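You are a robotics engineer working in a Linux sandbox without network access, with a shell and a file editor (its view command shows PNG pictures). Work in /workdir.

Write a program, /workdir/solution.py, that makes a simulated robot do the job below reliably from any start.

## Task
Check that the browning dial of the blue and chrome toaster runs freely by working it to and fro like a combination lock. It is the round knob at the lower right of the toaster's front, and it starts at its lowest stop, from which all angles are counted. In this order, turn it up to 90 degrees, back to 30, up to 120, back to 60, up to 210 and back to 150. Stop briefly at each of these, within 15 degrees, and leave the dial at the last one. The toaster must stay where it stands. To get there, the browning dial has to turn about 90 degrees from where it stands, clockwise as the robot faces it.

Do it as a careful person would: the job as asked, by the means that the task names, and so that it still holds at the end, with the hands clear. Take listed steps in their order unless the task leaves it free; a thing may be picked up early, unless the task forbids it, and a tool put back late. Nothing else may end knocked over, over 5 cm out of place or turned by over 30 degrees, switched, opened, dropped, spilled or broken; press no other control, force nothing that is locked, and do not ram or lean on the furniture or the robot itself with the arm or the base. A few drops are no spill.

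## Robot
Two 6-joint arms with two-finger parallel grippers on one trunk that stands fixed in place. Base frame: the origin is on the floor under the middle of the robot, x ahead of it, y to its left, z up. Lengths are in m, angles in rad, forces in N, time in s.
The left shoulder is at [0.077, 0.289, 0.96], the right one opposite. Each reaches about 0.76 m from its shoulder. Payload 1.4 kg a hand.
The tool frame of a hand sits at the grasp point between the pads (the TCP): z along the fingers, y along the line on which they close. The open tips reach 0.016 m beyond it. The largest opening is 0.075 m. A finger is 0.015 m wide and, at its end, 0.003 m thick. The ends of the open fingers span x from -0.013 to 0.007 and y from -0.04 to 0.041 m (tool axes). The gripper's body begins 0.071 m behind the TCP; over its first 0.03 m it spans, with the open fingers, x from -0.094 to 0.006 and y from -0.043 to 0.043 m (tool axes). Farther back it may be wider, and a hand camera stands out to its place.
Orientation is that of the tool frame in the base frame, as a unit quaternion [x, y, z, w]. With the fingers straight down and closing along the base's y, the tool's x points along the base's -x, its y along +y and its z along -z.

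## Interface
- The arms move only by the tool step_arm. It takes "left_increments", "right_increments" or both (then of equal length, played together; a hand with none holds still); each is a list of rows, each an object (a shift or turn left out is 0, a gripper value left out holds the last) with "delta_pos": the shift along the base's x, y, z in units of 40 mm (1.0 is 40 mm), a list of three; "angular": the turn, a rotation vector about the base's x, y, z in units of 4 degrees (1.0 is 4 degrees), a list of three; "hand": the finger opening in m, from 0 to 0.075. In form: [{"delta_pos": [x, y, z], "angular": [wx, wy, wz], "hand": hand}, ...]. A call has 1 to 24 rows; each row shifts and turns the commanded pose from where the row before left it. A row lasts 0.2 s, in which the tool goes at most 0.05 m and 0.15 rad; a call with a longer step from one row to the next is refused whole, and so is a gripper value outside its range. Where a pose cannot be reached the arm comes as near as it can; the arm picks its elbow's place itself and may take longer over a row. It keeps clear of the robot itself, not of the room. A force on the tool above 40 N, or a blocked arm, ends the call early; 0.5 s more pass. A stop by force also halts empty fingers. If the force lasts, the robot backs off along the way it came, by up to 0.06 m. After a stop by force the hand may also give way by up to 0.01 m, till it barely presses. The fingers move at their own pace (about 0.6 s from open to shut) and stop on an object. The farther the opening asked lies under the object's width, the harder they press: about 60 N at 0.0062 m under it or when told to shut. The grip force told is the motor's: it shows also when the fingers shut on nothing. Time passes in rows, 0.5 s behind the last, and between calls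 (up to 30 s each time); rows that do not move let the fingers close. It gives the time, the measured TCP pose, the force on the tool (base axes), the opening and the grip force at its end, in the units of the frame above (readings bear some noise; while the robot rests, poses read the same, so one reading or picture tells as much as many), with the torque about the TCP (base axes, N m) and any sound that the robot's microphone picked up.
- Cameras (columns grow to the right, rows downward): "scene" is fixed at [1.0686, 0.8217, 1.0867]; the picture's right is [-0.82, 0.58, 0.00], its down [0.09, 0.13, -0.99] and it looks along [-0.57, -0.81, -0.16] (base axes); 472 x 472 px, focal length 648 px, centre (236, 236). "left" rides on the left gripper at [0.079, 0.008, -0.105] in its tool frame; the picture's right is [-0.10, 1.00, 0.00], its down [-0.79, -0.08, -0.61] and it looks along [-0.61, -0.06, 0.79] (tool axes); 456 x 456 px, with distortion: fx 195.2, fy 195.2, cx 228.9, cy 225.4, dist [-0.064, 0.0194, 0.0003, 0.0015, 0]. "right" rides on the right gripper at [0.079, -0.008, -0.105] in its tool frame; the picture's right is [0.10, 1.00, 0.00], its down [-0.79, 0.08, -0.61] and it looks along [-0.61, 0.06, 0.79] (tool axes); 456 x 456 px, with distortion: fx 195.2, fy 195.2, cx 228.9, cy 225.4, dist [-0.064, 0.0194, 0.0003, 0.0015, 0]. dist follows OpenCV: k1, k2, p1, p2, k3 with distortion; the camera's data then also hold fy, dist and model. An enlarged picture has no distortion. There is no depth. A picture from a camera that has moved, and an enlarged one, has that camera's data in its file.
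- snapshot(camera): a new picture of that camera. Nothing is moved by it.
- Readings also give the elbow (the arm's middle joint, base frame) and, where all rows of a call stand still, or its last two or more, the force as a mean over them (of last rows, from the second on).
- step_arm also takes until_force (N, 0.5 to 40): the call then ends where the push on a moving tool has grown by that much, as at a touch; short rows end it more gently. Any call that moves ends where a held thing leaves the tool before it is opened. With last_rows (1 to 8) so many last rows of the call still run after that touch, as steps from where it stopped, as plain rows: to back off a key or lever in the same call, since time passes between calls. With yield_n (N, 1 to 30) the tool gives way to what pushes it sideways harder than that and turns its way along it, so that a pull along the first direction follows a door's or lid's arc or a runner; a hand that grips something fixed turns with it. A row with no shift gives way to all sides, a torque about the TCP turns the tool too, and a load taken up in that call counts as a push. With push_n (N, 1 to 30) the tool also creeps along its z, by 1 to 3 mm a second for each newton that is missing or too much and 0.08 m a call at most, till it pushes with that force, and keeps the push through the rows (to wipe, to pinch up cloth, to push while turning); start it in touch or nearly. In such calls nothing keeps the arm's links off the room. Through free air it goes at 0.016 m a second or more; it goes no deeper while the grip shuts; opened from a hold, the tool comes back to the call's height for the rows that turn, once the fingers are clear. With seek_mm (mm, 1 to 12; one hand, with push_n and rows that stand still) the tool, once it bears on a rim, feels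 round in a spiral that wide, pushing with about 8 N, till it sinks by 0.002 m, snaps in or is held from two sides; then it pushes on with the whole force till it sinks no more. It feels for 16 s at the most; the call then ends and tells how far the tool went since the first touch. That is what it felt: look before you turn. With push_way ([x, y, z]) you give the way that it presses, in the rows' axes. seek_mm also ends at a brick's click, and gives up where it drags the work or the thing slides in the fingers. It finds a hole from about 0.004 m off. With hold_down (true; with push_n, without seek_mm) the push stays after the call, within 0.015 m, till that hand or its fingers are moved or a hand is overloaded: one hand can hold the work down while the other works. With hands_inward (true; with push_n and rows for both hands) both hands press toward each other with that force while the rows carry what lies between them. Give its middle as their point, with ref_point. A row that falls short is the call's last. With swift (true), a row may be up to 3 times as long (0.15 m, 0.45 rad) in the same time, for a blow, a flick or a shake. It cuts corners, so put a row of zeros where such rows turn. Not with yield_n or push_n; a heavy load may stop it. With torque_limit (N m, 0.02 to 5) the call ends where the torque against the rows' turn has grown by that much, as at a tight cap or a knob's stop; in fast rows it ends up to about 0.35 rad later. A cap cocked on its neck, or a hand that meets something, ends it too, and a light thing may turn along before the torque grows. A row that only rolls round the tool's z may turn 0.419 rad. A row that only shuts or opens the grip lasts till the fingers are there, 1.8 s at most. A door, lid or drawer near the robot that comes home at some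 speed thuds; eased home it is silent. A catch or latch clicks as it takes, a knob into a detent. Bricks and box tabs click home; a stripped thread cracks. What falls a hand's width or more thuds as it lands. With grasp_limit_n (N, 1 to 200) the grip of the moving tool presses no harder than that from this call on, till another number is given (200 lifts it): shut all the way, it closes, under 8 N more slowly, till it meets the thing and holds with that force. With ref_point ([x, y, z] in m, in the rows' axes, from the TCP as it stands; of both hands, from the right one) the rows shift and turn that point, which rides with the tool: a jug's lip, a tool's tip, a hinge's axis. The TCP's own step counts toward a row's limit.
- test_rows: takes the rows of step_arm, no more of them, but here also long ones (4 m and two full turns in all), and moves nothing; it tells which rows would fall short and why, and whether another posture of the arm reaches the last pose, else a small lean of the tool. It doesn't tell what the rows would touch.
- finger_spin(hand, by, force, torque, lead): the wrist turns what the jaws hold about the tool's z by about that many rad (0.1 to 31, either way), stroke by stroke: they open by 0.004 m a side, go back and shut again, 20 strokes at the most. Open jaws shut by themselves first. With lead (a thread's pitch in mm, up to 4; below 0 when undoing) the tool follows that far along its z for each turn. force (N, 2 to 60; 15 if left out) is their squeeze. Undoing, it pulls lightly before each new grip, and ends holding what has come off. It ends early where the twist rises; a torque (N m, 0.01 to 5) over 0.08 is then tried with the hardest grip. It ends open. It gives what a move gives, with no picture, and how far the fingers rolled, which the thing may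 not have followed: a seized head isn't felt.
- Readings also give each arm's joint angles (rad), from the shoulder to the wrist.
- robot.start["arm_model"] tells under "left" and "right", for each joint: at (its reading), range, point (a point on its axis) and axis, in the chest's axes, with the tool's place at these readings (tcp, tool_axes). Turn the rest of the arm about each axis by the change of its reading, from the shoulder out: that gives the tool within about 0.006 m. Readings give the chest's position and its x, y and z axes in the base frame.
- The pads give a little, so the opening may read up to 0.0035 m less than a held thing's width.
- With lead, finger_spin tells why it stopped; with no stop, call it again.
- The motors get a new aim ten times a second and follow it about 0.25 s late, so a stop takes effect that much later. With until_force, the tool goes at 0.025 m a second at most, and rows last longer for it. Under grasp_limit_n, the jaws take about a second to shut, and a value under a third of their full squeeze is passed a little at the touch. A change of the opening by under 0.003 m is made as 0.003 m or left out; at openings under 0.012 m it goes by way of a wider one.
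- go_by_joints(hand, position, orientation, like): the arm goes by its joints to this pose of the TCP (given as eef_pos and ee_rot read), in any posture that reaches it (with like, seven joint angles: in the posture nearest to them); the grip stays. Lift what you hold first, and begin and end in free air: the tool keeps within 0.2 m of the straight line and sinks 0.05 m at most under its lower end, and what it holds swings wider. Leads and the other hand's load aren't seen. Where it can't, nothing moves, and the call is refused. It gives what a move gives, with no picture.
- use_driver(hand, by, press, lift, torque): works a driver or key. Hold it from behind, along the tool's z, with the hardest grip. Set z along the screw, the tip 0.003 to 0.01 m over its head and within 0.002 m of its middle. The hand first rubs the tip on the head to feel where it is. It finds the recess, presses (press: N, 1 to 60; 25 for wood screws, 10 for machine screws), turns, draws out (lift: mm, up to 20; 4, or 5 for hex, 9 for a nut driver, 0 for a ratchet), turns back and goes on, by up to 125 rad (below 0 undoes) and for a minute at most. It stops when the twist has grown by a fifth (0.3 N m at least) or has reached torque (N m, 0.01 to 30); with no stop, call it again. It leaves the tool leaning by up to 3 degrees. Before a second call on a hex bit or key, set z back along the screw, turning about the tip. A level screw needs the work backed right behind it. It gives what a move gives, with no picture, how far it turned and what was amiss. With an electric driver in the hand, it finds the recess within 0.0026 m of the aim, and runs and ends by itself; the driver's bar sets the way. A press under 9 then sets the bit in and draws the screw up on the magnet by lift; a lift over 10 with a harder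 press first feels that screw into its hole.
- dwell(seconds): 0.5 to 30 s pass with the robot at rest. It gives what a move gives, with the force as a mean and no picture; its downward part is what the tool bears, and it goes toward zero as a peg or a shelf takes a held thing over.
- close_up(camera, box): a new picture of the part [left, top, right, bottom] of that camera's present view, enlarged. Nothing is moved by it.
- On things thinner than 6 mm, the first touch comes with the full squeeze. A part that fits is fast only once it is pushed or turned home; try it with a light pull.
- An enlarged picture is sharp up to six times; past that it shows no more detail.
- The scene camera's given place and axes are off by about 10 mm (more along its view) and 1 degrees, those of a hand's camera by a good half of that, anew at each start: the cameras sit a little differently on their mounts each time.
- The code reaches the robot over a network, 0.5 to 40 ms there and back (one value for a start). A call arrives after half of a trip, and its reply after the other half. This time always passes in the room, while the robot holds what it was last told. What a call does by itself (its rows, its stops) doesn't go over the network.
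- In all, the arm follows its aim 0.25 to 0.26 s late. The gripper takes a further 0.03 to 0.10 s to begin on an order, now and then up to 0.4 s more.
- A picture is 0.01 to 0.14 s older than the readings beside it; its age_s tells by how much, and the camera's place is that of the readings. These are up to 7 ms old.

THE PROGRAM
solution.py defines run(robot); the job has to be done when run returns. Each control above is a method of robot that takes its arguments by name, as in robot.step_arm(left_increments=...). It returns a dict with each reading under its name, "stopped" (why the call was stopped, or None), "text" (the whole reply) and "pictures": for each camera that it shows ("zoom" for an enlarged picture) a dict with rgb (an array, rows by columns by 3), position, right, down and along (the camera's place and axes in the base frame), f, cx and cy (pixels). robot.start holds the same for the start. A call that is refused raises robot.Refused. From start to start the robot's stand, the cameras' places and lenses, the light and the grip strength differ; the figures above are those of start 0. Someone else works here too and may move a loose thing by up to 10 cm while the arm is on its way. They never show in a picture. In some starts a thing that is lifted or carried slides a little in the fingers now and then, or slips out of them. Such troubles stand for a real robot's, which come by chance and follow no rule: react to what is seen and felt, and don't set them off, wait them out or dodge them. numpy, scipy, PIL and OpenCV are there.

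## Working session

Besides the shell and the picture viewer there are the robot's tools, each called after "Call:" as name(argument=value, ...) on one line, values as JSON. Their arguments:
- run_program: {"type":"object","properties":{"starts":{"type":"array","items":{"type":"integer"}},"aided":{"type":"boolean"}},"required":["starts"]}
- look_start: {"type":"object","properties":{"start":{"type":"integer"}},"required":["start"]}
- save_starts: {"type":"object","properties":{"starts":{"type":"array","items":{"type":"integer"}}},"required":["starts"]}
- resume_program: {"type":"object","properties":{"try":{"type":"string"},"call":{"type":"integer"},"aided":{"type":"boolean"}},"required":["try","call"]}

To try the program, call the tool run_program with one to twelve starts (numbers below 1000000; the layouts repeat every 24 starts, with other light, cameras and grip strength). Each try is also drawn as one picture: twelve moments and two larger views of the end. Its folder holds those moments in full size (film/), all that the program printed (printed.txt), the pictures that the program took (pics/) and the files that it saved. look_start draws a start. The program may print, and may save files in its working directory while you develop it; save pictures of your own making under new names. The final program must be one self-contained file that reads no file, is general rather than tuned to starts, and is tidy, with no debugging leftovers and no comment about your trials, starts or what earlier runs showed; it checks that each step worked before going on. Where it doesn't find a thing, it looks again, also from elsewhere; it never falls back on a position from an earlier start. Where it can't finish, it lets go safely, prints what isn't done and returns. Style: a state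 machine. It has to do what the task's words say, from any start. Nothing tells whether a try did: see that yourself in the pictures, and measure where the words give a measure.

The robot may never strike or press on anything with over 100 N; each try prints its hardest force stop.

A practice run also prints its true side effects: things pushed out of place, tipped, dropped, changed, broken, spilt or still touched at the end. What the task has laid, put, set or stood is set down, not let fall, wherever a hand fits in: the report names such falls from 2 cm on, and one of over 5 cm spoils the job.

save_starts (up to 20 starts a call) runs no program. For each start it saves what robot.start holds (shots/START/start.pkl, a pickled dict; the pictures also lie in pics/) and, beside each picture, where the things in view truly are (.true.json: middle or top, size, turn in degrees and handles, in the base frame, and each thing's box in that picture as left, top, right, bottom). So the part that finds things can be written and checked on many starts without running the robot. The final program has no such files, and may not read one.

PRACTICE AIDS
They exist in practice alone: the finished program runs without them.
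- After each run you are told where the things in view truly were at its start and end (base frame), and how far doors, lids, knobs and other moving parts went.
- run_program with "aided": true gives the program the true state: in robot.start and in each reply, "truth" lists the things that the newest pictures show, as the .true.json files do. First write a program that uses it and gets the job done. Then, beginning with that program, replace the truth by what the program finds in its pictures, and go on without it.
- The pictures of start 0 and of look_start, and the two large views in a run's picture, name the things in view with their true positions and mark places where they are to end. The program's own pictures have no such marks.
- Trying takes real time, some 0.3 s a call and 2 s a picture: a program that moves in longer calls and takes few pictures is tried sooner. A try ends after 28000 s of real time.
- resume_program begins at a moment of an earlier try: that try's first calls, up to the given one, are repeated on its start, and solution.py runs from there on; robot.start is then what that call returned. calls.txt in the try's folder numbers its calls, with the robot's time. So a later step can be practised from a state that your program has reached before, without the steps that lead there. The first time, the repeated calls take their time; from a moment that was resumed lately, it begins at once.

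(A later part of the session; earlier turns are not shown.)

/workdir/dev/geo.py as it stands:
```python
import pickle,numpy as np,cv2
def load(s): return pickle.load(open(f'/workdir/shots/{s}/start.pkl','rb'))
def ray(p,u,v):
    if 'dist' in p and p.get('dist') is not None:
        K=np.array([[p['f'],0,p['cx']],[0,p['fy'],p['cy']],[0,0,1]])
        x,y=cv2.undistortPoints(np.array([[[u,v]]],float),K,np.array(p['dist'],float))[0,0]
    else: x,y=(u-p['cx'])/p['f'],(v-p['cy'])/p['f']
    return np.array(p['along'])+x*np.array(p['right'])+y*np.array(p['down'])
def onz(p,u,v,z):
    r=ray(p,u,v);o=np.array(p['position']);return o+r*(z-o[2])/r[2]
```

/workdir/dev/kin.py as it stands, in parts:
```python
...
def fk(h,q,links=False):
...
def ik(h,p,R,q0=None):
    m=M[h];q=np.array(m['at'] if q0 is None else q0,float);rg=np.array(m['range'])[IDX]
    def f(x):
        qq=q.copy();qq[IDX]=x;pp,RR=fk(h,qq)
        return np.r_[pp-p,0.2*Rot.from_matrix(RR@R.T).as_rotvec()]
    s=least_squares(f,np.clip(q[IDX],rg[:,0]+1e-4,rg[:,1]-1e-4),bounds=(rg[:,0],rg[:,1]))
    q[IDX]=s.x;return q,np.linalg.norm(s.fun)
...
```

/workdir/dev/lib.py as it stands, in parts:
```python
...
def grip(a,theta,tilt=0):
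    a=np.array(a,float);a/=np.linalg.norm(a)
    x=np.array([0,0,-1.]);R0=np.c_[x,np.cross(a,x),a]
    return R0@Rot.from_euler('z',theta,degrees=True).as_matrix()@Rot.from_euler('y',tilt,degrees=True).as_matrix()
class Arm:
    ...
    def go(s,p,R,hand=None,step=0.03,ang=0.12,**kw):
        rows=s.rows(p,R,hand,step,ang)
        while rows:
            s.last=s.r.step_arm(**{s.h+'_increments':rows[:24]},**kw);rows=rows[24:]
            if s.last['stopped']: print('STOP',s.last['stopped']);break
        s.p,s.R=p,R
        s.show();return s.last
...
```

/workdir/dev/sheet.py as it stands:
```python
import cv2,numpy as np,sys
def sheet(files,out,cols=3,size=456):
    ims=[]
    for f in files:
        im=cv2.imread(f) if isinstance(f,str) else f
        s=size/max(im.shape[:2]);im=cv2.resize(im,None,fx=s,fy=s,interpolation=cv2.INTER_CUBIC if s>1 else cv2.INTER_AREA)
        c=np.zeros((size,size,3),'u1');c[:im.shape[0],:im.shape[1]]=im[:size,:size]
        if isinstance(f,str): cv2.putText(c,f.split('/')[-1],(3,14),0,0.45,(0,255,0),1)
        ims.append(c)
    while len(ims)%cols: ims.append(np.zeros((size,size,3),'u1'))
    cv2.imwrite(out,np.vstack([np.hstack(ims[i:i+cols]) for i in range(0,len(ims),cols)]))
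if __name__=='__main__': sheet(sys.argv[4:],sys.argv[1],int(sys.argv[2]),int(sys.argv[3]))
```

View /workdir/dev/a.png

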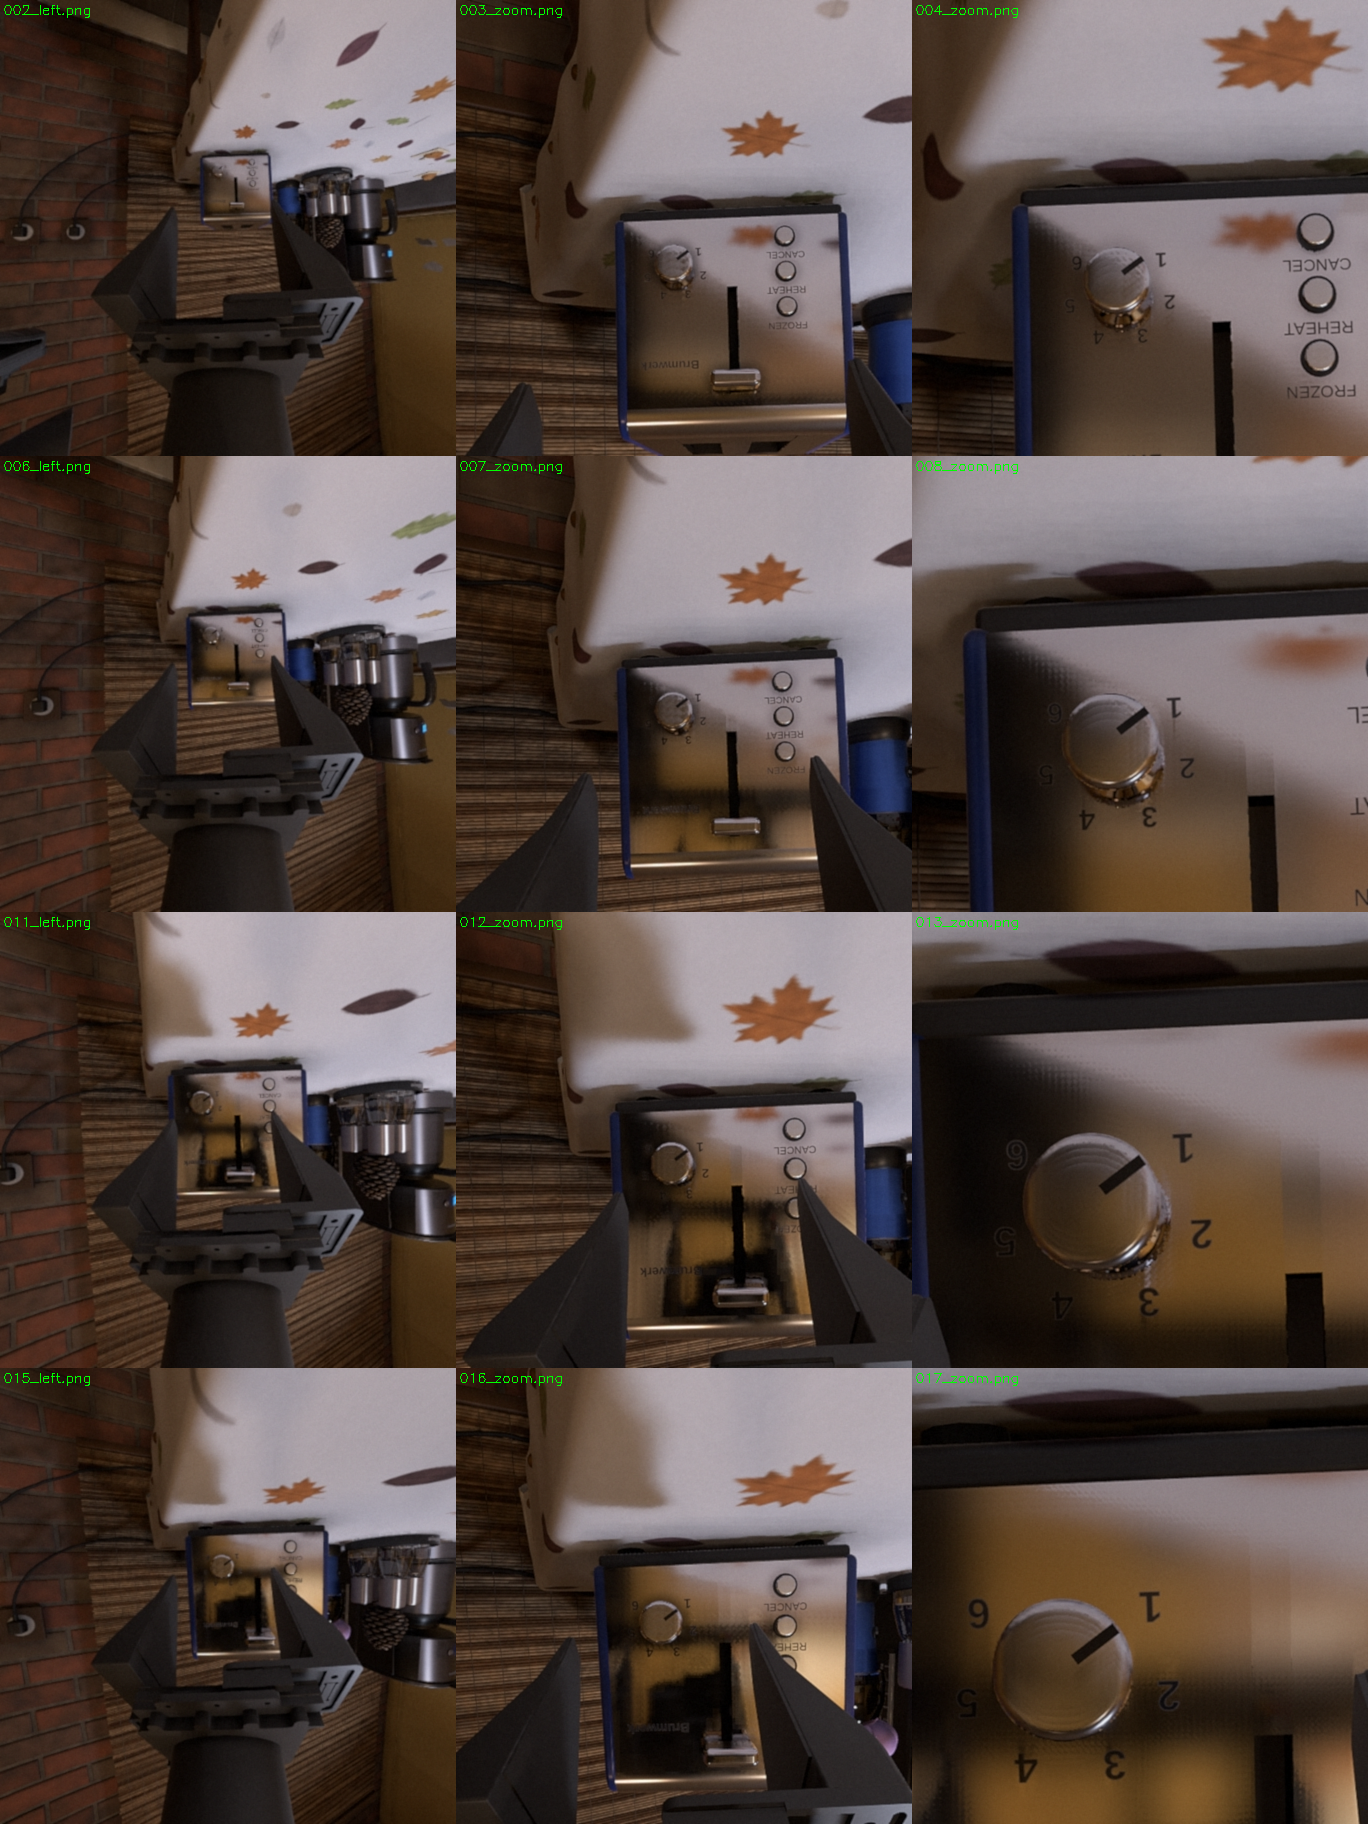

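View /workdir/dev/b.png

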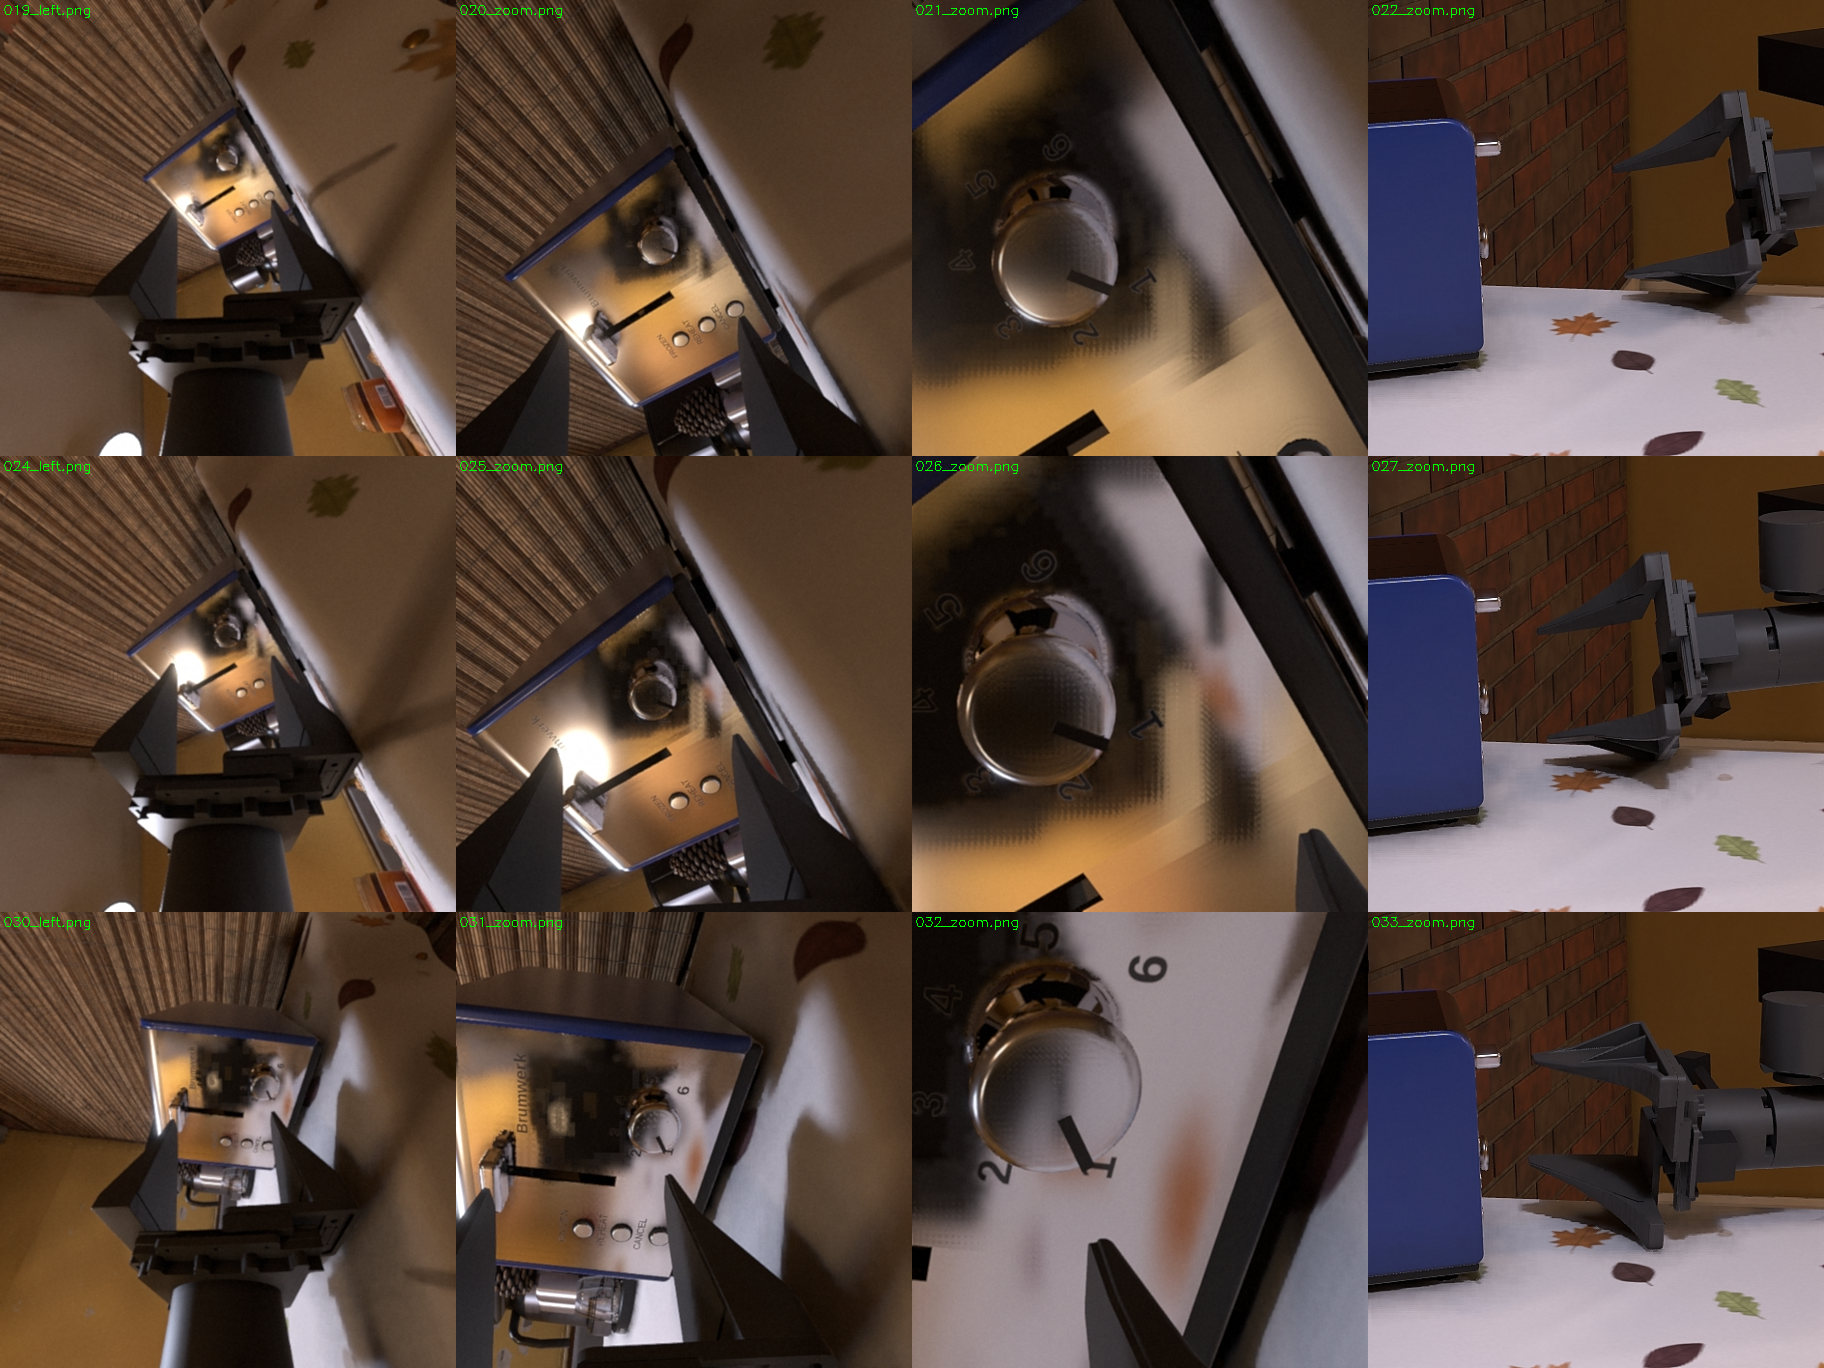

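```bash
cd /workdir && cat >> dev/lib.py <<'E'
def proj(p,c):
    d=np.array(c)-np.array(p['position']);z=d@p['along']
    return p['cx']+p['f']*(d@p['right'])/z,p['cy']+p['f']*(d@p['down'])/z,z
def box(u,v,h,n=456):
    u=int(np.clip(u,h,n-h));v=int(np.clip(v,h,n-h));return [u-h,v-h,u+h,v+h]
CAM=np.array([0.079,0.008,-0.105]);UP=np.array([0,0,1.])
E
cat dev/lib.py > solution.py; cat >> solution.py <<'E'
def run(robot):
    t=[x for x in robot.start['truth'] if 'dial' in x['name']][0]
    c=np.array(t['centre']);a=np.array(t['axis']);up=UP;rt=np.cross(a,up)
    L=Arm(robot,'left');log=[];S=robot.start['pictures']['scene']
    def shot(name,cam,b):
        r=robot.close_up(camera=cam,box=b);log.append((name,r))
    u,v,z=proj(S,c);shot('knobside','scene',box(u,v-15,40,472))
    # hand shape
    p=c-a*0.2+up*0.10
    for th,w in ((0,0.075),(0,0.022),(90,0.022),(90,0.075),(-90,0.035)):
        L.go(p,grip(a,th,0),hand=w);L.last=robot.dwell(seconds=1)
        u,v,z=proj(S,p-a*0.1);shot(f'hand{th}_{w}','scene',box(u,v,130,472))
        shot(f'tips{th}_{w}','left',box(228,228,76))
    # knob from above and from the sides
    for name,off,tilt,yaw in (('top',-a*0.15+up*0.17,75,0),('left',-a*0.17-rt*0.15+up*0.06,45,-35),('front',-a*0.23-rt*0.035+up*0.035,30,0),('right',-a*0.2+rt*0.06+up*0.05,38,15)):
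        R=Rot.from_euler('z',yaw,degrees=True).as_matrix()@grip(a,0,tilt)
        L.go(p,R,hand=0.075)
        L.go(c+off-R@CAM,R)
        r=robot.snapshot(camera='left');log.append((name,r));P=r['pictures']['left']
        u,v,z=proj(P,c);shot(name+'k','left',box(u-3,v+10,38))
        u,v,z=proj(P,c-rt*0.038+up*0.02);shot(name+'f','left',box(u-3,v+10,int(0.11*195/z)))
        u,v,z=proj(P,c-rt*0.074);shot(name+'b','left',box(u-3,v+10,45))
    pickle.dump(log,open('log.pkl','wb'))
E
```

```text
(no output)
```

Call:
run_program(starts=[15], aided=true)

```text
start 15: the program ran to its end; ended at 38 s after 46 calls; force stops 0; side effects: none; picture: runs/004_start15/film.png
truly, at the start (base frame, m): browning dial middle [0.76, 0.027, 0.809], turned to 0.0 degrees (shut 0.0, open 250.0)
truly, at the end (base frame, m): browning dial middle [0.76, 0.027, 0.809], turned to 0.0 degrees (shut 0.0, open 250.0); frozen button middle [0.792, 0.094, 0.837], slid to -0.0 (shut 0.0, open 0.002); reheat button middle [0.792, 0.094, 0.813], slid to -0.0 (shut 0.0, open 0.002); cancel button middle [0.792, 0.094, 0.789], slid to -0.0 (shut 0.0, open 0.002); toaster lever middle [0.883, 0.022, 0.865], slid to -0.0 (shut 0.0, open 0.06); toaster middle [0.905, 0.014, 0.841], turned -110.0 degrees; peanut butter dollop middle [0.646, 0.477, 0.768]; topped cracker middle [0.645, 0.477, 0.762], turned -147.0 degrees
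truly, parts that move: browning dial turns from 0 (shut) to 250 (open) degrees: 0 at the start, 0 to 0 on the way, 0 at the end; frozen button slides from 0 (shut) to 2 (open) mm: -0 at the start, -0 to -0 on the way, -0 at the end; reheat button slides from 0 (shut) to 2 (open) mm: -0 at the start, -0 to -0 on the way, -0 at the end; cancel button slides from 0 (shut) to 2 (open) mm: -0 at the start, -0 to -0 on the way, -0 at the end; toaster lever slides from 0 (shut) to 60 (open) mm: -0 at the start, -0 to -0 on the way, -0 at the end
t 3.4 err mm [-3.   0.9 -1.9] deg [-0.2  0.9  0.2] F [-5.0, 1.3, 2.8] T [-0.02, 0.15, 0.04] w 0.075 q [0.396, 0.646, 0.0, 2.194, -1.257, 1.621, 0.009]
t 6.1 err mm [-1.7  0.7  0.9] deg [-0.4  0.3  0.2] F [-1.9, 1.0, 1.5] T [-0.04, 0.05, 0.05] w 0.0221 q [0.396, 0.648, 0.0, 2.19, -1.265, 1.623, 0.009]
t 11.1 err mm [0.5 1.  0.9] deg [-0.1  0.4 -0. ] F [-1.2, 1.3, 3.7] T [0.08, 0.09, 0.01] w 0.0221 q [0.506, 0.812, 0.0, 2.143, -1.377, 1.73, -1.567]
t 13.8 err mm [0.3 0.8 1.5] deg [ 0.   0.2 -0. ] F [-2.0, 0.6, 1.7] T [-0.03, -0.01, 0.0] w 0.0746 q [0.506, 0.813, 0.0, 2.143, -1.382, 1.73, -1.569]
t 21.8 err mm [-0.9 -0.1  0.1] deg [0.5 0.3 0.1] F [-5.0, 0.6, 5.0] T [0.12, 0.08, 0.02] w 0.0346 q [0.284, 0.806, 0.0, 2.168, -1.393, 1.511, 1.564]
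t 27.1 err mm [-3.2  2.4 -7.2] deg [-10.4  -1.8   7.3] F [2.3, -0.4, -0.2] T [-0.01, 0.12, 0.03] w 0.0746 q [0.33, 1.196, 0.0, 0.279, 1.307, 1.452, 0.155]
t 27.8 err mm [-147.7   63.1  -11.4] deg [-9.6 -0.   7.3] F [2.3, -0.2, -3.2] T [-0.01, 0.15, 0.05] w 0.0746 q [0.33, 1.237, 0.0, 0.251, 1.326, 1.452, 0.154]
t 29.9 err mm [-140.3   59.2   10.4] deg [-11.7   4.2   1.7] F [-3.7, -1.3, -1.3] T [0.05, -0.03, 0.13] w 0.0746 q [0.143, 0.152, 0.0, 2.105, 0.222, 0.876, -0.459]
t 31.6 err mm [-142.    59.5   12.8] deg [-11.5   5.    1.6] F [-3.1, -0.6, -0.3] T [0.02, 0.02, 0.01] w 0.0746 q [0.059, 0.761, 0.0, 1.417, 0.377, 0.827, -0.557]
t 33.4 err mm [-137.5   60.3   10.7] deg [-12.3  -3.1  -1.9] F [5.6, 0.8, -2.1] T [0.0, -0.11, -0.09] w 0.0746 q [0.286, -0.021, 0.0, 2.588, -0.602, 1.405, 0.127]
t 34.8 err mm [-145.9   61.4    6.5] deg [-12.2  -1.5  -1.1] F [-4.6, 0.5, 2.9] T [0.01, 0.14, 0.1] w 0.0746 q [0.234, 0.45, 0.0, 2.241, -0.695, 1.363, 0.115]
t 36.2 err mm [-135.3   59.3   13.1] deg [-11.6  -6.7  -0.3] F [4.5, -0.2, -0.6] T [0.02, -0.1, -0.07] w 0.0746 q [0.403, -0.037, 0.0, 2.459, -0.326, 1.735, 0.316]
t 37.7 err mm [-145.8   64.     7.7] deg [-10.9  -5.1  -0.1] F [-5.4, 3.8, 1.3] T [0.07, 0.07, -0.02] w 0.0746 q [0.468, 0.513, 0.0, 2.0, -0.38, 1.792, 0.351]
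```

```bash
cd /workdir/runs/004_start15/pics; ls *.png | tr '\n' ' '; python3 /workdir/dev/sheet.py /workdir/dev/a.png 4 472 $(ls *zoom.png | head -11); python3 - <<'E'
import pickle
for n,r in pickle.load(open('../log.pkl','rb'))[:12]:
    p=list(r['pictures'].values())[0];print(n,p['f'],p['cx'],p['cy'],p['rgb'].shape)
E
```

```text
000_left.png 000_right.png 000_scene.png 001_zoom.png 004_zoom.png 005_zoom.png 009_zoom.png 010_zoom.png 014_zoom.png 015_zoom.png 018_zoom.png 019_zoom.png 024_zoom.png 025_zoom.png 029_left.png 030_zoom.png 031_zoom.png 032_zoom.png 035_left.png 036_zoom.png 037_zoom.png 038_zoom.png 042_left.png 043_zoom.png 044_zoom.png 045_zoom.png 048_left.png 049_zoom.png 050_zoom.png 051_zoom.png knobside 3459.9 1280.3 -407.1 (472, 472, 3)
hand0_0.075 1064.6 67.2 219.7 (472, 472, 3)
tips0_0.075 574.3 231.2 220.0 (456, 456, 3)
hand0_0.022 1064.6 67.2 219.7 (472, 472, 3)
tips0_0.022 574.3 231.2 220.0 (456, 456, 3)
hand90_0.022 1064.6 67.2 219.7 (472, 472, 3)
tips90_0.022 574.3 231.2 220.0 (456, 456, 3)
hand90_0.075 1064.6 67.2 219.7 (472, 472, 3)
tips90_0.075 574.3 231.2 220.0 (456, 456, 3)
hand-90_0.035 1064.6 67.2 219.7 (472, 472, 3)
tips-90_0.035 574.3 231.2 220.0 (456, 456, 3)
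top 195.2 228.9 225.4 (456, 456, 3)
```

View /workdir/dev/a.png

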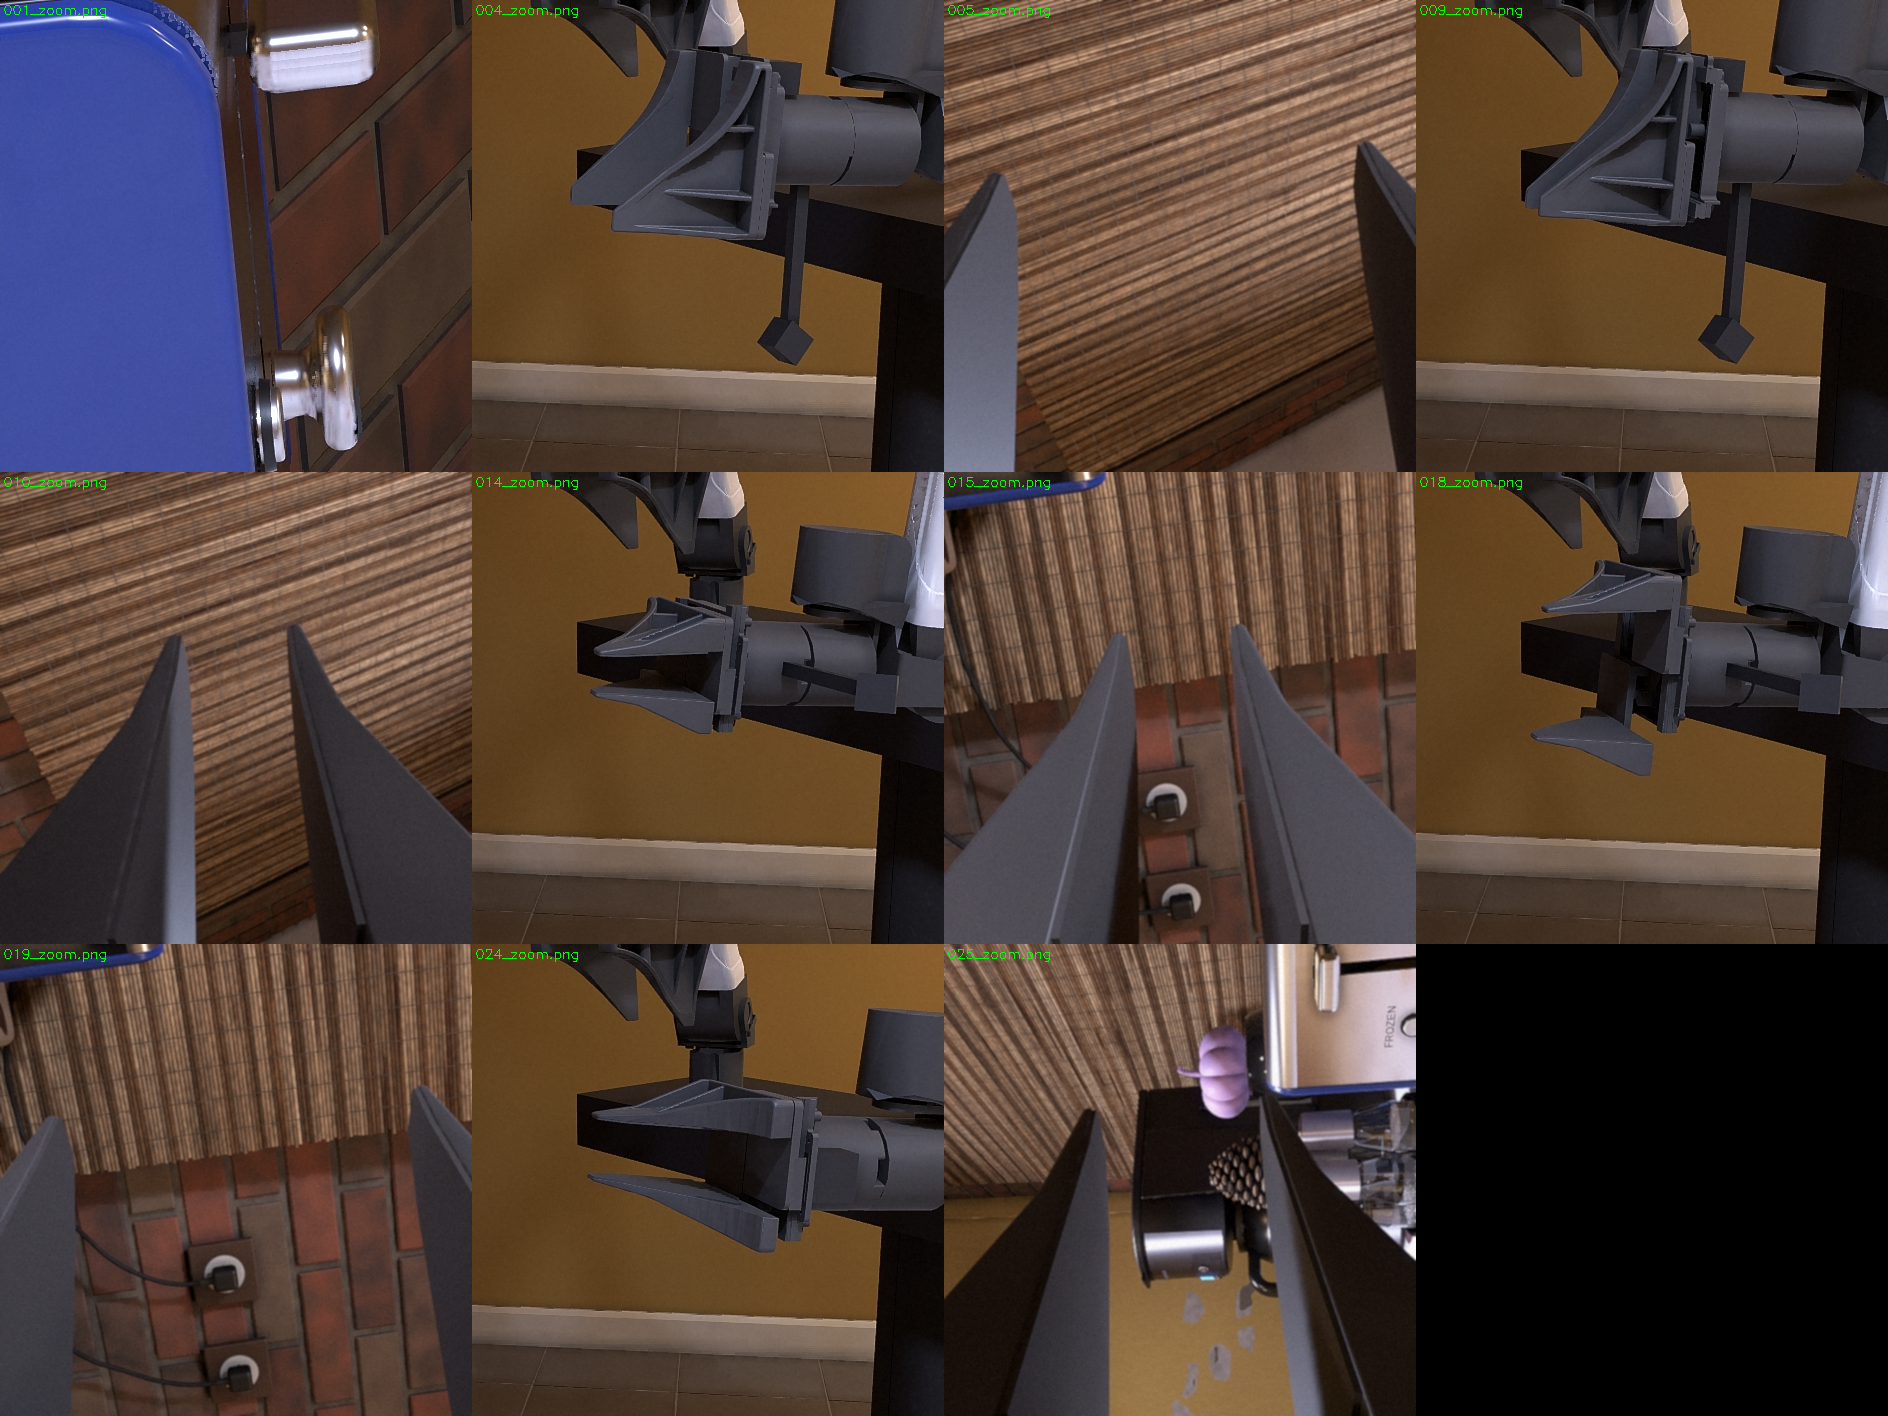

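```bash
cd /workdir && python3 -c "
import sys;sys.path.insert(0,'dev')
from kin import *
np.set_printoptions(precision=2,suppress=True)
a=np.array([.9397,-.342,0]);G=np.array([-0.001,0,0.009])
for c in ((0.69,-0.044,0.809),(0.725,-0.009,0.809),(0.7605,0.0265,0.809)):
   k=np.array(c)-a*0.005
   for tilt in (15,22,28):
    print(c,tilt)
    q=None;s=''
    for th in range(-75,76,15):
        R=grip(a,th,tilt);p=k-R@G
        q,e=ik('left',p,R,q)
        cam=p+R@[0.086,0.009,-0.114]
        s+=f' {th}:{q[3]:.2f}'+(f'(E{e*1000:.0f})' if e>1e-4 else '')+f'/{(cam[2]-0.018-0.76)*1000:.0f}'
    print(s)
"; python3 -c "
import cv2
a=cv2.imread('/workdir/runs/004_start15/pics/009_zoom.png')[30:380,80:472]
b=cv2.imread('/workdir/runs/004_start15/pics/014_zoom.png')[30:380,80:472]
import numpy as np
cv2.imwrite('/workdir/dev/a.png',cv2.resize(np.clip(np.hstack([a,b])*1.7,0,255).astype('u1'),None,fx=2.2,fy=2.2,interpolation=cv2.INTER_CUBIC))"
```

```text
(0.69, -0.044, 0.809) 15
 -75:1.10/9 -60:1.14/-3 -45:1.17/-12 -30:1.17/-19 -15:1.15/-22 0:1.11/-21 15:1.07/-17 30:1.01/-10 45:0.94/0 60:0.85/13 75:0.73/26
(0.69, -0.044, 0.809) 22
 -75:1.01/13 -60:1.06/6 -45:1.08/0 -30:1.07/-3 -15:1.04/-5 0:0.99/-4 15:0.92/-0 30:0.84/6 45:0.75/13 60:0.61/22 75:0.33/31
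(0.69, -0.044, 0.809) 28
 -75:0.89/17 -60:0.95/14 -45:0.96/11 -30:0.94/10 -15:0.89/10 0:0.81/12 15:0.71/15 30:0.58/19 45:0.34/24 60:0.24(E5)/29 75:0.24(E11)/35
(0.725, -0.009, 0.809) 15
 -75:0.88/9 -60:0.95/-3 -45:0.99/-12 -30:1.00/-19 -15:1.00/-22 0:0.98/-21 15:0.94/-17 30:0.90/-10 45:0.83/0 60:0.74/13 75:0.61/26
(0.725, -0.009, 0.809) 22
 -75:0.74/13 -60:0.82/6 -45:0.86/0 -30:0.87/-3 -15:0.86/-5 0:0.83/-4 15:0.77/-0 30:0.71/6 45:0.61/13 60:0.44/22 75:0.24(E4)/31
(0.725, -0.009, 0.809) 28
 -75:0.50/17 -60:0.64/14 -45:0.68/11 -30:0.68/10 -15:0.64/10 0:0.57/12 15:0.46/15 30:0.24(E1)/19 45:0.24(E5)/24 60:0.24(E10)/29 75:0.24(E16)/35
(0.7605, 0.0265, 0.809) 15
 -75:0.44/9 -60:0.61/-3 -45:0.69/-12 -30:0.73/-19 -15:0.75/-22 0:0.75/-21 15:0.73/-17 30:0.69/-10 45:0.62/0 60:0.50/13 75:0.24(E2)/26
(0.7605, 0.0265, 0.809) 22
 -75:0.24(E8)/13 -60:0.24(E3)/6 -45:0.37/0 -30:0.47/-3 -15:0.50/-5 0:0.49/-4 15:0.44/-0 30:0.30/6 45:0.24(E3)/13 60:0.24(E7)/22 75:0.24(E13)/31
(0.7605, 0.0265, 0.809) 28
 -75:0.24(E18)/17 -60:0.24(E13)/14 -45:0.24(E10)/11 -30:0.24(E9)/10 -15:0.24(E8)/10 0:0.24(E9)/12 15:0.24(E10)/15 30:0.24(E12)/19 45:0.24(E14)/24 60:0.24(E18)/29 75:0.24(E23)/35
```

View /workdir/dev/a.png

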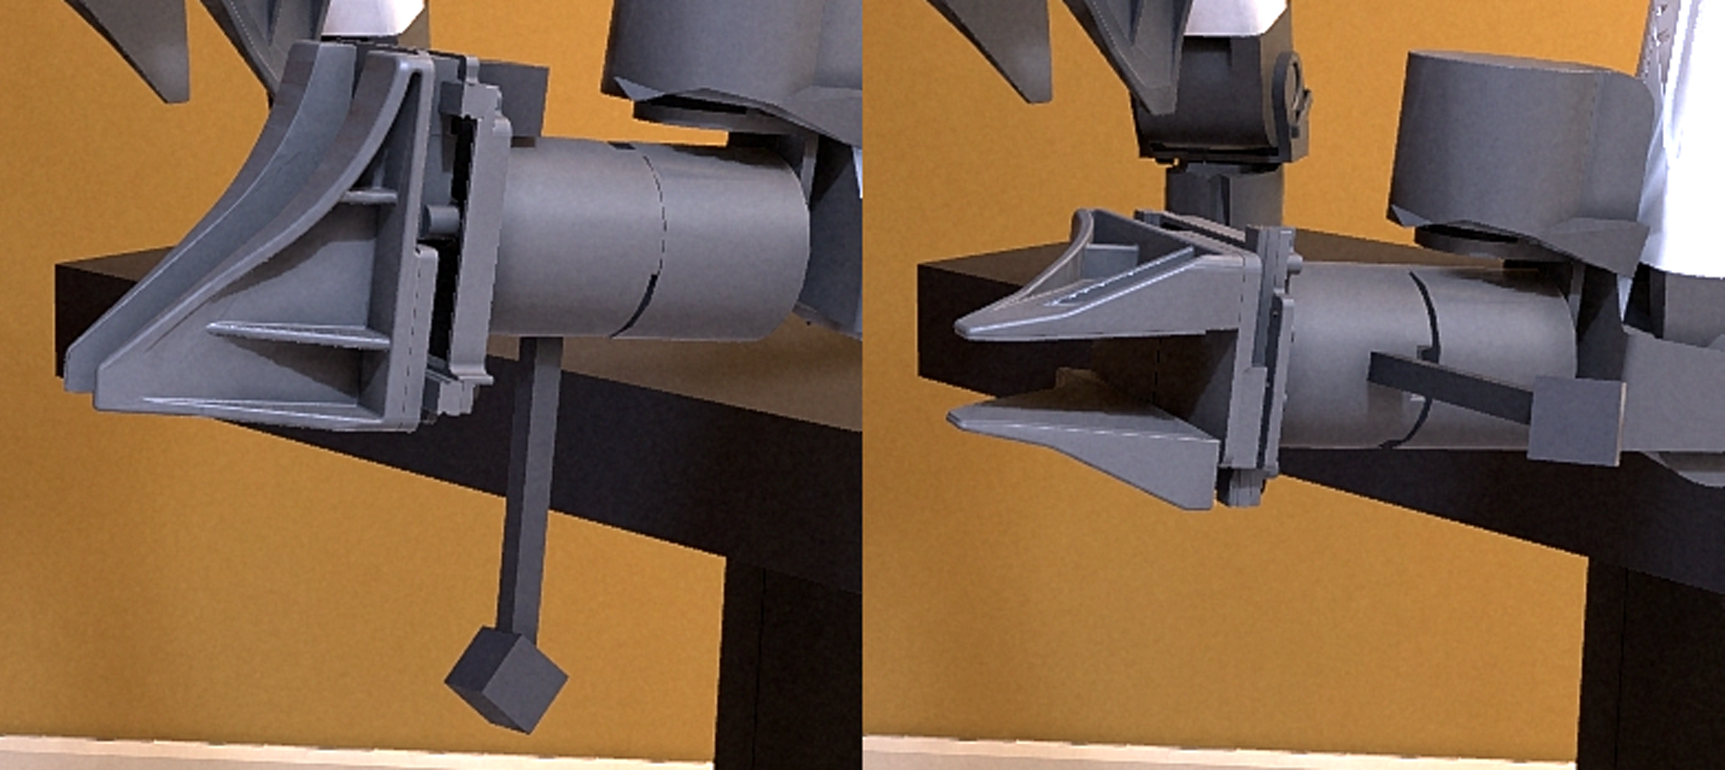

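```bash
cd /workdir && cat > dev/t1.py <<'E'
import sys;sys.path.insert(0,'dev')
from kin import *
from geo import load
import cv2
np.set_printoptions(precision=4,suppress=True)
ims=[]
for s in range(24):
    d=load(s);p=d['pictures']['left'];R=Rot.from_quat(d['left_ee_rot']).as_matrix()
    if s<8: print(s,R.T@(p['position']-d['left_eef_pos']),R.T@p['along'],R.T@p['right'],p['f'],p['cx'],p['cy'],p['dist'][:2])
    im=cv2.cvtColor(p['rgb'],cv2.COLOR_RGB2BGR)[170:350,80:380].astype('f4');im=np.clip(im*(90/im.mean()),0,255).astype('u1')
    for u,v in ((176,200),(275,200)): cv2.drawMarker(im,(u-80,v-170),(0,255,0),cv2.MARKER_CROSS,5)
    ims.append(im)
cv2.imwrite('dev/a.png',np.vstack([np.hstack(ims[i:i+6]) for i in range(0,24,6)]))
a=np.array([.9397,-.342,0]);G=np.array([-0.001,0,0.009])
S=np.array([0.077,0.289,0.96])
P=np.array([[x,y,-0.071] for x in (0.006,-0.094) for y in (-0.046,0.046)]+[[x,y,-0.101] for x in (0.004,-0.094) for y in (-0.043,0.043)])
for c in ((0.7605,0.0265,0.809),):
  k=np.array(c)-a*0.005
  for al in (0,5,10,15,20):
   for ep in (-10,0,10):
    s='';q=None
    for th in list(range(-115,-30,15))+list(range(40,116,15)):
        R=grip(a,th,al)@Rot.from_euler('x',ep,degrees=True).as_matrix();p=k-R@G
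        q,e=ik('left',p,R,None);pts=fk('left',q,True)[2]
        slack=0.516-np.linalg.norm(pts[4]-pts[1])-e
        cam=(p+R@[0.084,0.008,-0.111])[2]-0.017-0.76;b=(p+P@R.T)[:,2].min()-0.76
        s+=f' {th}:{slack*1000:.0f}/{cam*1000:.0f}/{b*1000:.0f}'
    print(al,ep,s)
E
python3 dev/t1.py
```

```text
0 [ 0.0794  0.0071 -0.1049] [-0.6098 -0.0606  0.7902] [-0.0968  0.9953  0.0018] 195.2 228.9 225.4 [-0.064   0.0194]
1 [ 0.0804  0.0078 -0.1049] [-0.6071 -0.0601  0.7923] [-0.0974  0.9953  0.0009] 195.2 228.9 225.4 [-0.064   0.0194]
2 [ 0.0798  0.0071 -0.1047] [-0.6105 -0.0587  0.7899] [-0.0965  0.9953 -0.0007] 195.2 228.9 225.4 [-0.064   0.0194]
3 [ 0.0791  0.0073 -0.1052] [-0.6083 -0.0605  0.7915] [-0.0982  0.9952  0.0007] 195.2 228.9 225.4 [-0.064   0.0194]
4 [ 0.0784  0.008  -0.1041] [-0.6085 -0.0588  0.7914] [-0.0963  0.9954 -0.0001] 195.2 228.9 225.4 [-0.064   0.0194]
5 [ 0.0783  0.0082 -0.1047] [-0.6098 -0.0591  0.7904] [-0.0965  0.9954 -0.    ] 195.2 228.9 225.4 [-0.064   0.0194]
6 [ 0.079   0.0069 -0.1047] [-0.608  -0.0578  0.7918] [-0.0968  0.9953 -0.0017] 195.2 228.9 225.4 [-0.064   0.0194]
7 [ 0.08    0.0075 -0.1047] [-0.6084 -0.0583  0.7915] [-0.0995  0.995  -0.0032] 195.2 228.9 225.4 [-0.064   0.0194]
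0 -10  -115:17/80/-19 -100:20/60/2 -85:23/38/17 -70:25/15/17 -55:27/-6/19 -40:27/-25/23 40:10/-41/6 55:4/-27/-4 70:-0/-9/-10 85:-4/12/-13 100:-6/34/-28 115:-8/56/-46
0 0  -115:9/61/-32 -100:12/39/-12 -85:16/17/3 -70:19/-5/3 -55:22/-23/7 -40:24/-38/14 40:22/-28/14 55:20/-10/7 70:17/10/3 85:13/33/3 100:10/55/-12 115:7/75/-32
0 10  -115:-7/42/-46 -100:-5/18/-28 -85:-2/-4/-13 -70:2/-24/-10 -55:8/-40/-4 -40:13/-52/6 40:27/-15/23 55:26/7/19 70:24/30/17 85:21/53/17 100:18/75/2 115:14/94/-19
5 -10  -115:10/75/-22 -100:14/58/1 -85:18/38/18 -70:22/19/20 -55:24/0/24 -40:25/-17/29 40:9/-33/10 55:3/-21/0 70:-3/-6/-7 85:-8/13/-12 100:-12/32/-29 115:-15/52/-50
5 0  -115:1/56/-35 -100:6/37/-14 -85:11/18/3 -70:16/-1/6 -55:20/-17/11 -40:23/-30/19 40:21/-20/19 55:17/-4/11 70:13/14/6 85:8/34/3 100:3/53/-14 115:-2/71/-35
5 10  -115:-13/37/-50 -100:-10/17/-29 -85:-5/-3/-12 -70:0/-20/-7 -55:7/-34/0 -40:13/-44/10 40:24/-7/29 55:22/13/24 70:19/34/20 85:15/54/18 100:11/73/1 115:6/90/-22
10 -10  -115:1/70/-25 -100:7/56/-0 -85:12/39/18 -70:16/23/22 -55:19/7/28 -40:20/-8/35 40:7/-25/15 55:-1/-15/4 70:-7/-2/-5 85:-13/14/-11 100:-19/30/-30 115:-23/47/-53
10 0  -115:-7/51/-37 -100:-1/35/-15 -85:5/19/4 -70:11/3/8 -55:16/-11/15 -40:20/-21/25 40:17/-11/25 55:13/2/15 70:7/18/8 85:1/34/4 100:-5/51/-15 115:-10/66/-37
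10 10  -115:-21/33/-53 -100:-16/15/-30 -85:-10/-2/-11 -70:-3/-17/-5 -55:4/-28/4 -40:11/-35/15 40:19/2/35 55:16/19/28 70:13/37/22 85:8/55/18 100:3/71/-0 115:-3/85/-25
15 -10  -115:-8/65/-27 -100:-2/54/-1 -85:4/40/19 -70:9/27/25 -55:12/13/32 -40:13/1/41 40:1/-16/20 55:-5/-8/7 70:-12/2/-3 85:-20/15/-10 100:-26/28/-32 115:-31/42/-56
15 0  -115:-16/46/-40 -100:-9/33/-15 -85:-2/20/4 -70:5/7/11 -55:10/-4/19 -40:14/-12/30 40:11/-2/30 55:6/9/19 70:0/22/11 85:-6/36/4 100:-13/49/-15 115:-19/61/-40
15 10  -115:-29/28/-56 -100:-23/13/-32 -85:-16/-1/-10 -70:-8/-13/-3 -55:-1/-21/7 -40:6/-26/20 40:11/11/41 55:8/26/32 70:4/41/25 85:-0/56/19 100:-6/69/-1 115:-12/80/-27
20 -10  -115:-17/60/-29 -100:-10/52/-2 -85:-4/42/20 -70:-0/31/27 -55:3/20/37 -40:4/10/47 40:-5/-6/24 55:-11/-1/11 70:-19/6/-1 85:-27/16/-10 100:-34/26/-33 115:-41/37/-58
20 0  -115:-25/41/-43 -100:-17/31/-16 -85:-10/21/5 -70:-3/11/13 -55:2/3/23 -40:6/-3/35 40:2/7/35 55:-2/16/23 70:-8/26/13 85:-14/37/5 100:-21/47/-16 115:-29/56/-43
20 10  -115:-38/23/-58 -100:-31/11/-33 -85:-23/-0/-10 -70:-14/-9/-1 -55:-7/-14/11 -40:-1/-17/24 40:2/20/47 55:-1/33/37 70:-5/45/27 85:-9/57/20 100:-15/67/-2 115:-22/75/-29
```

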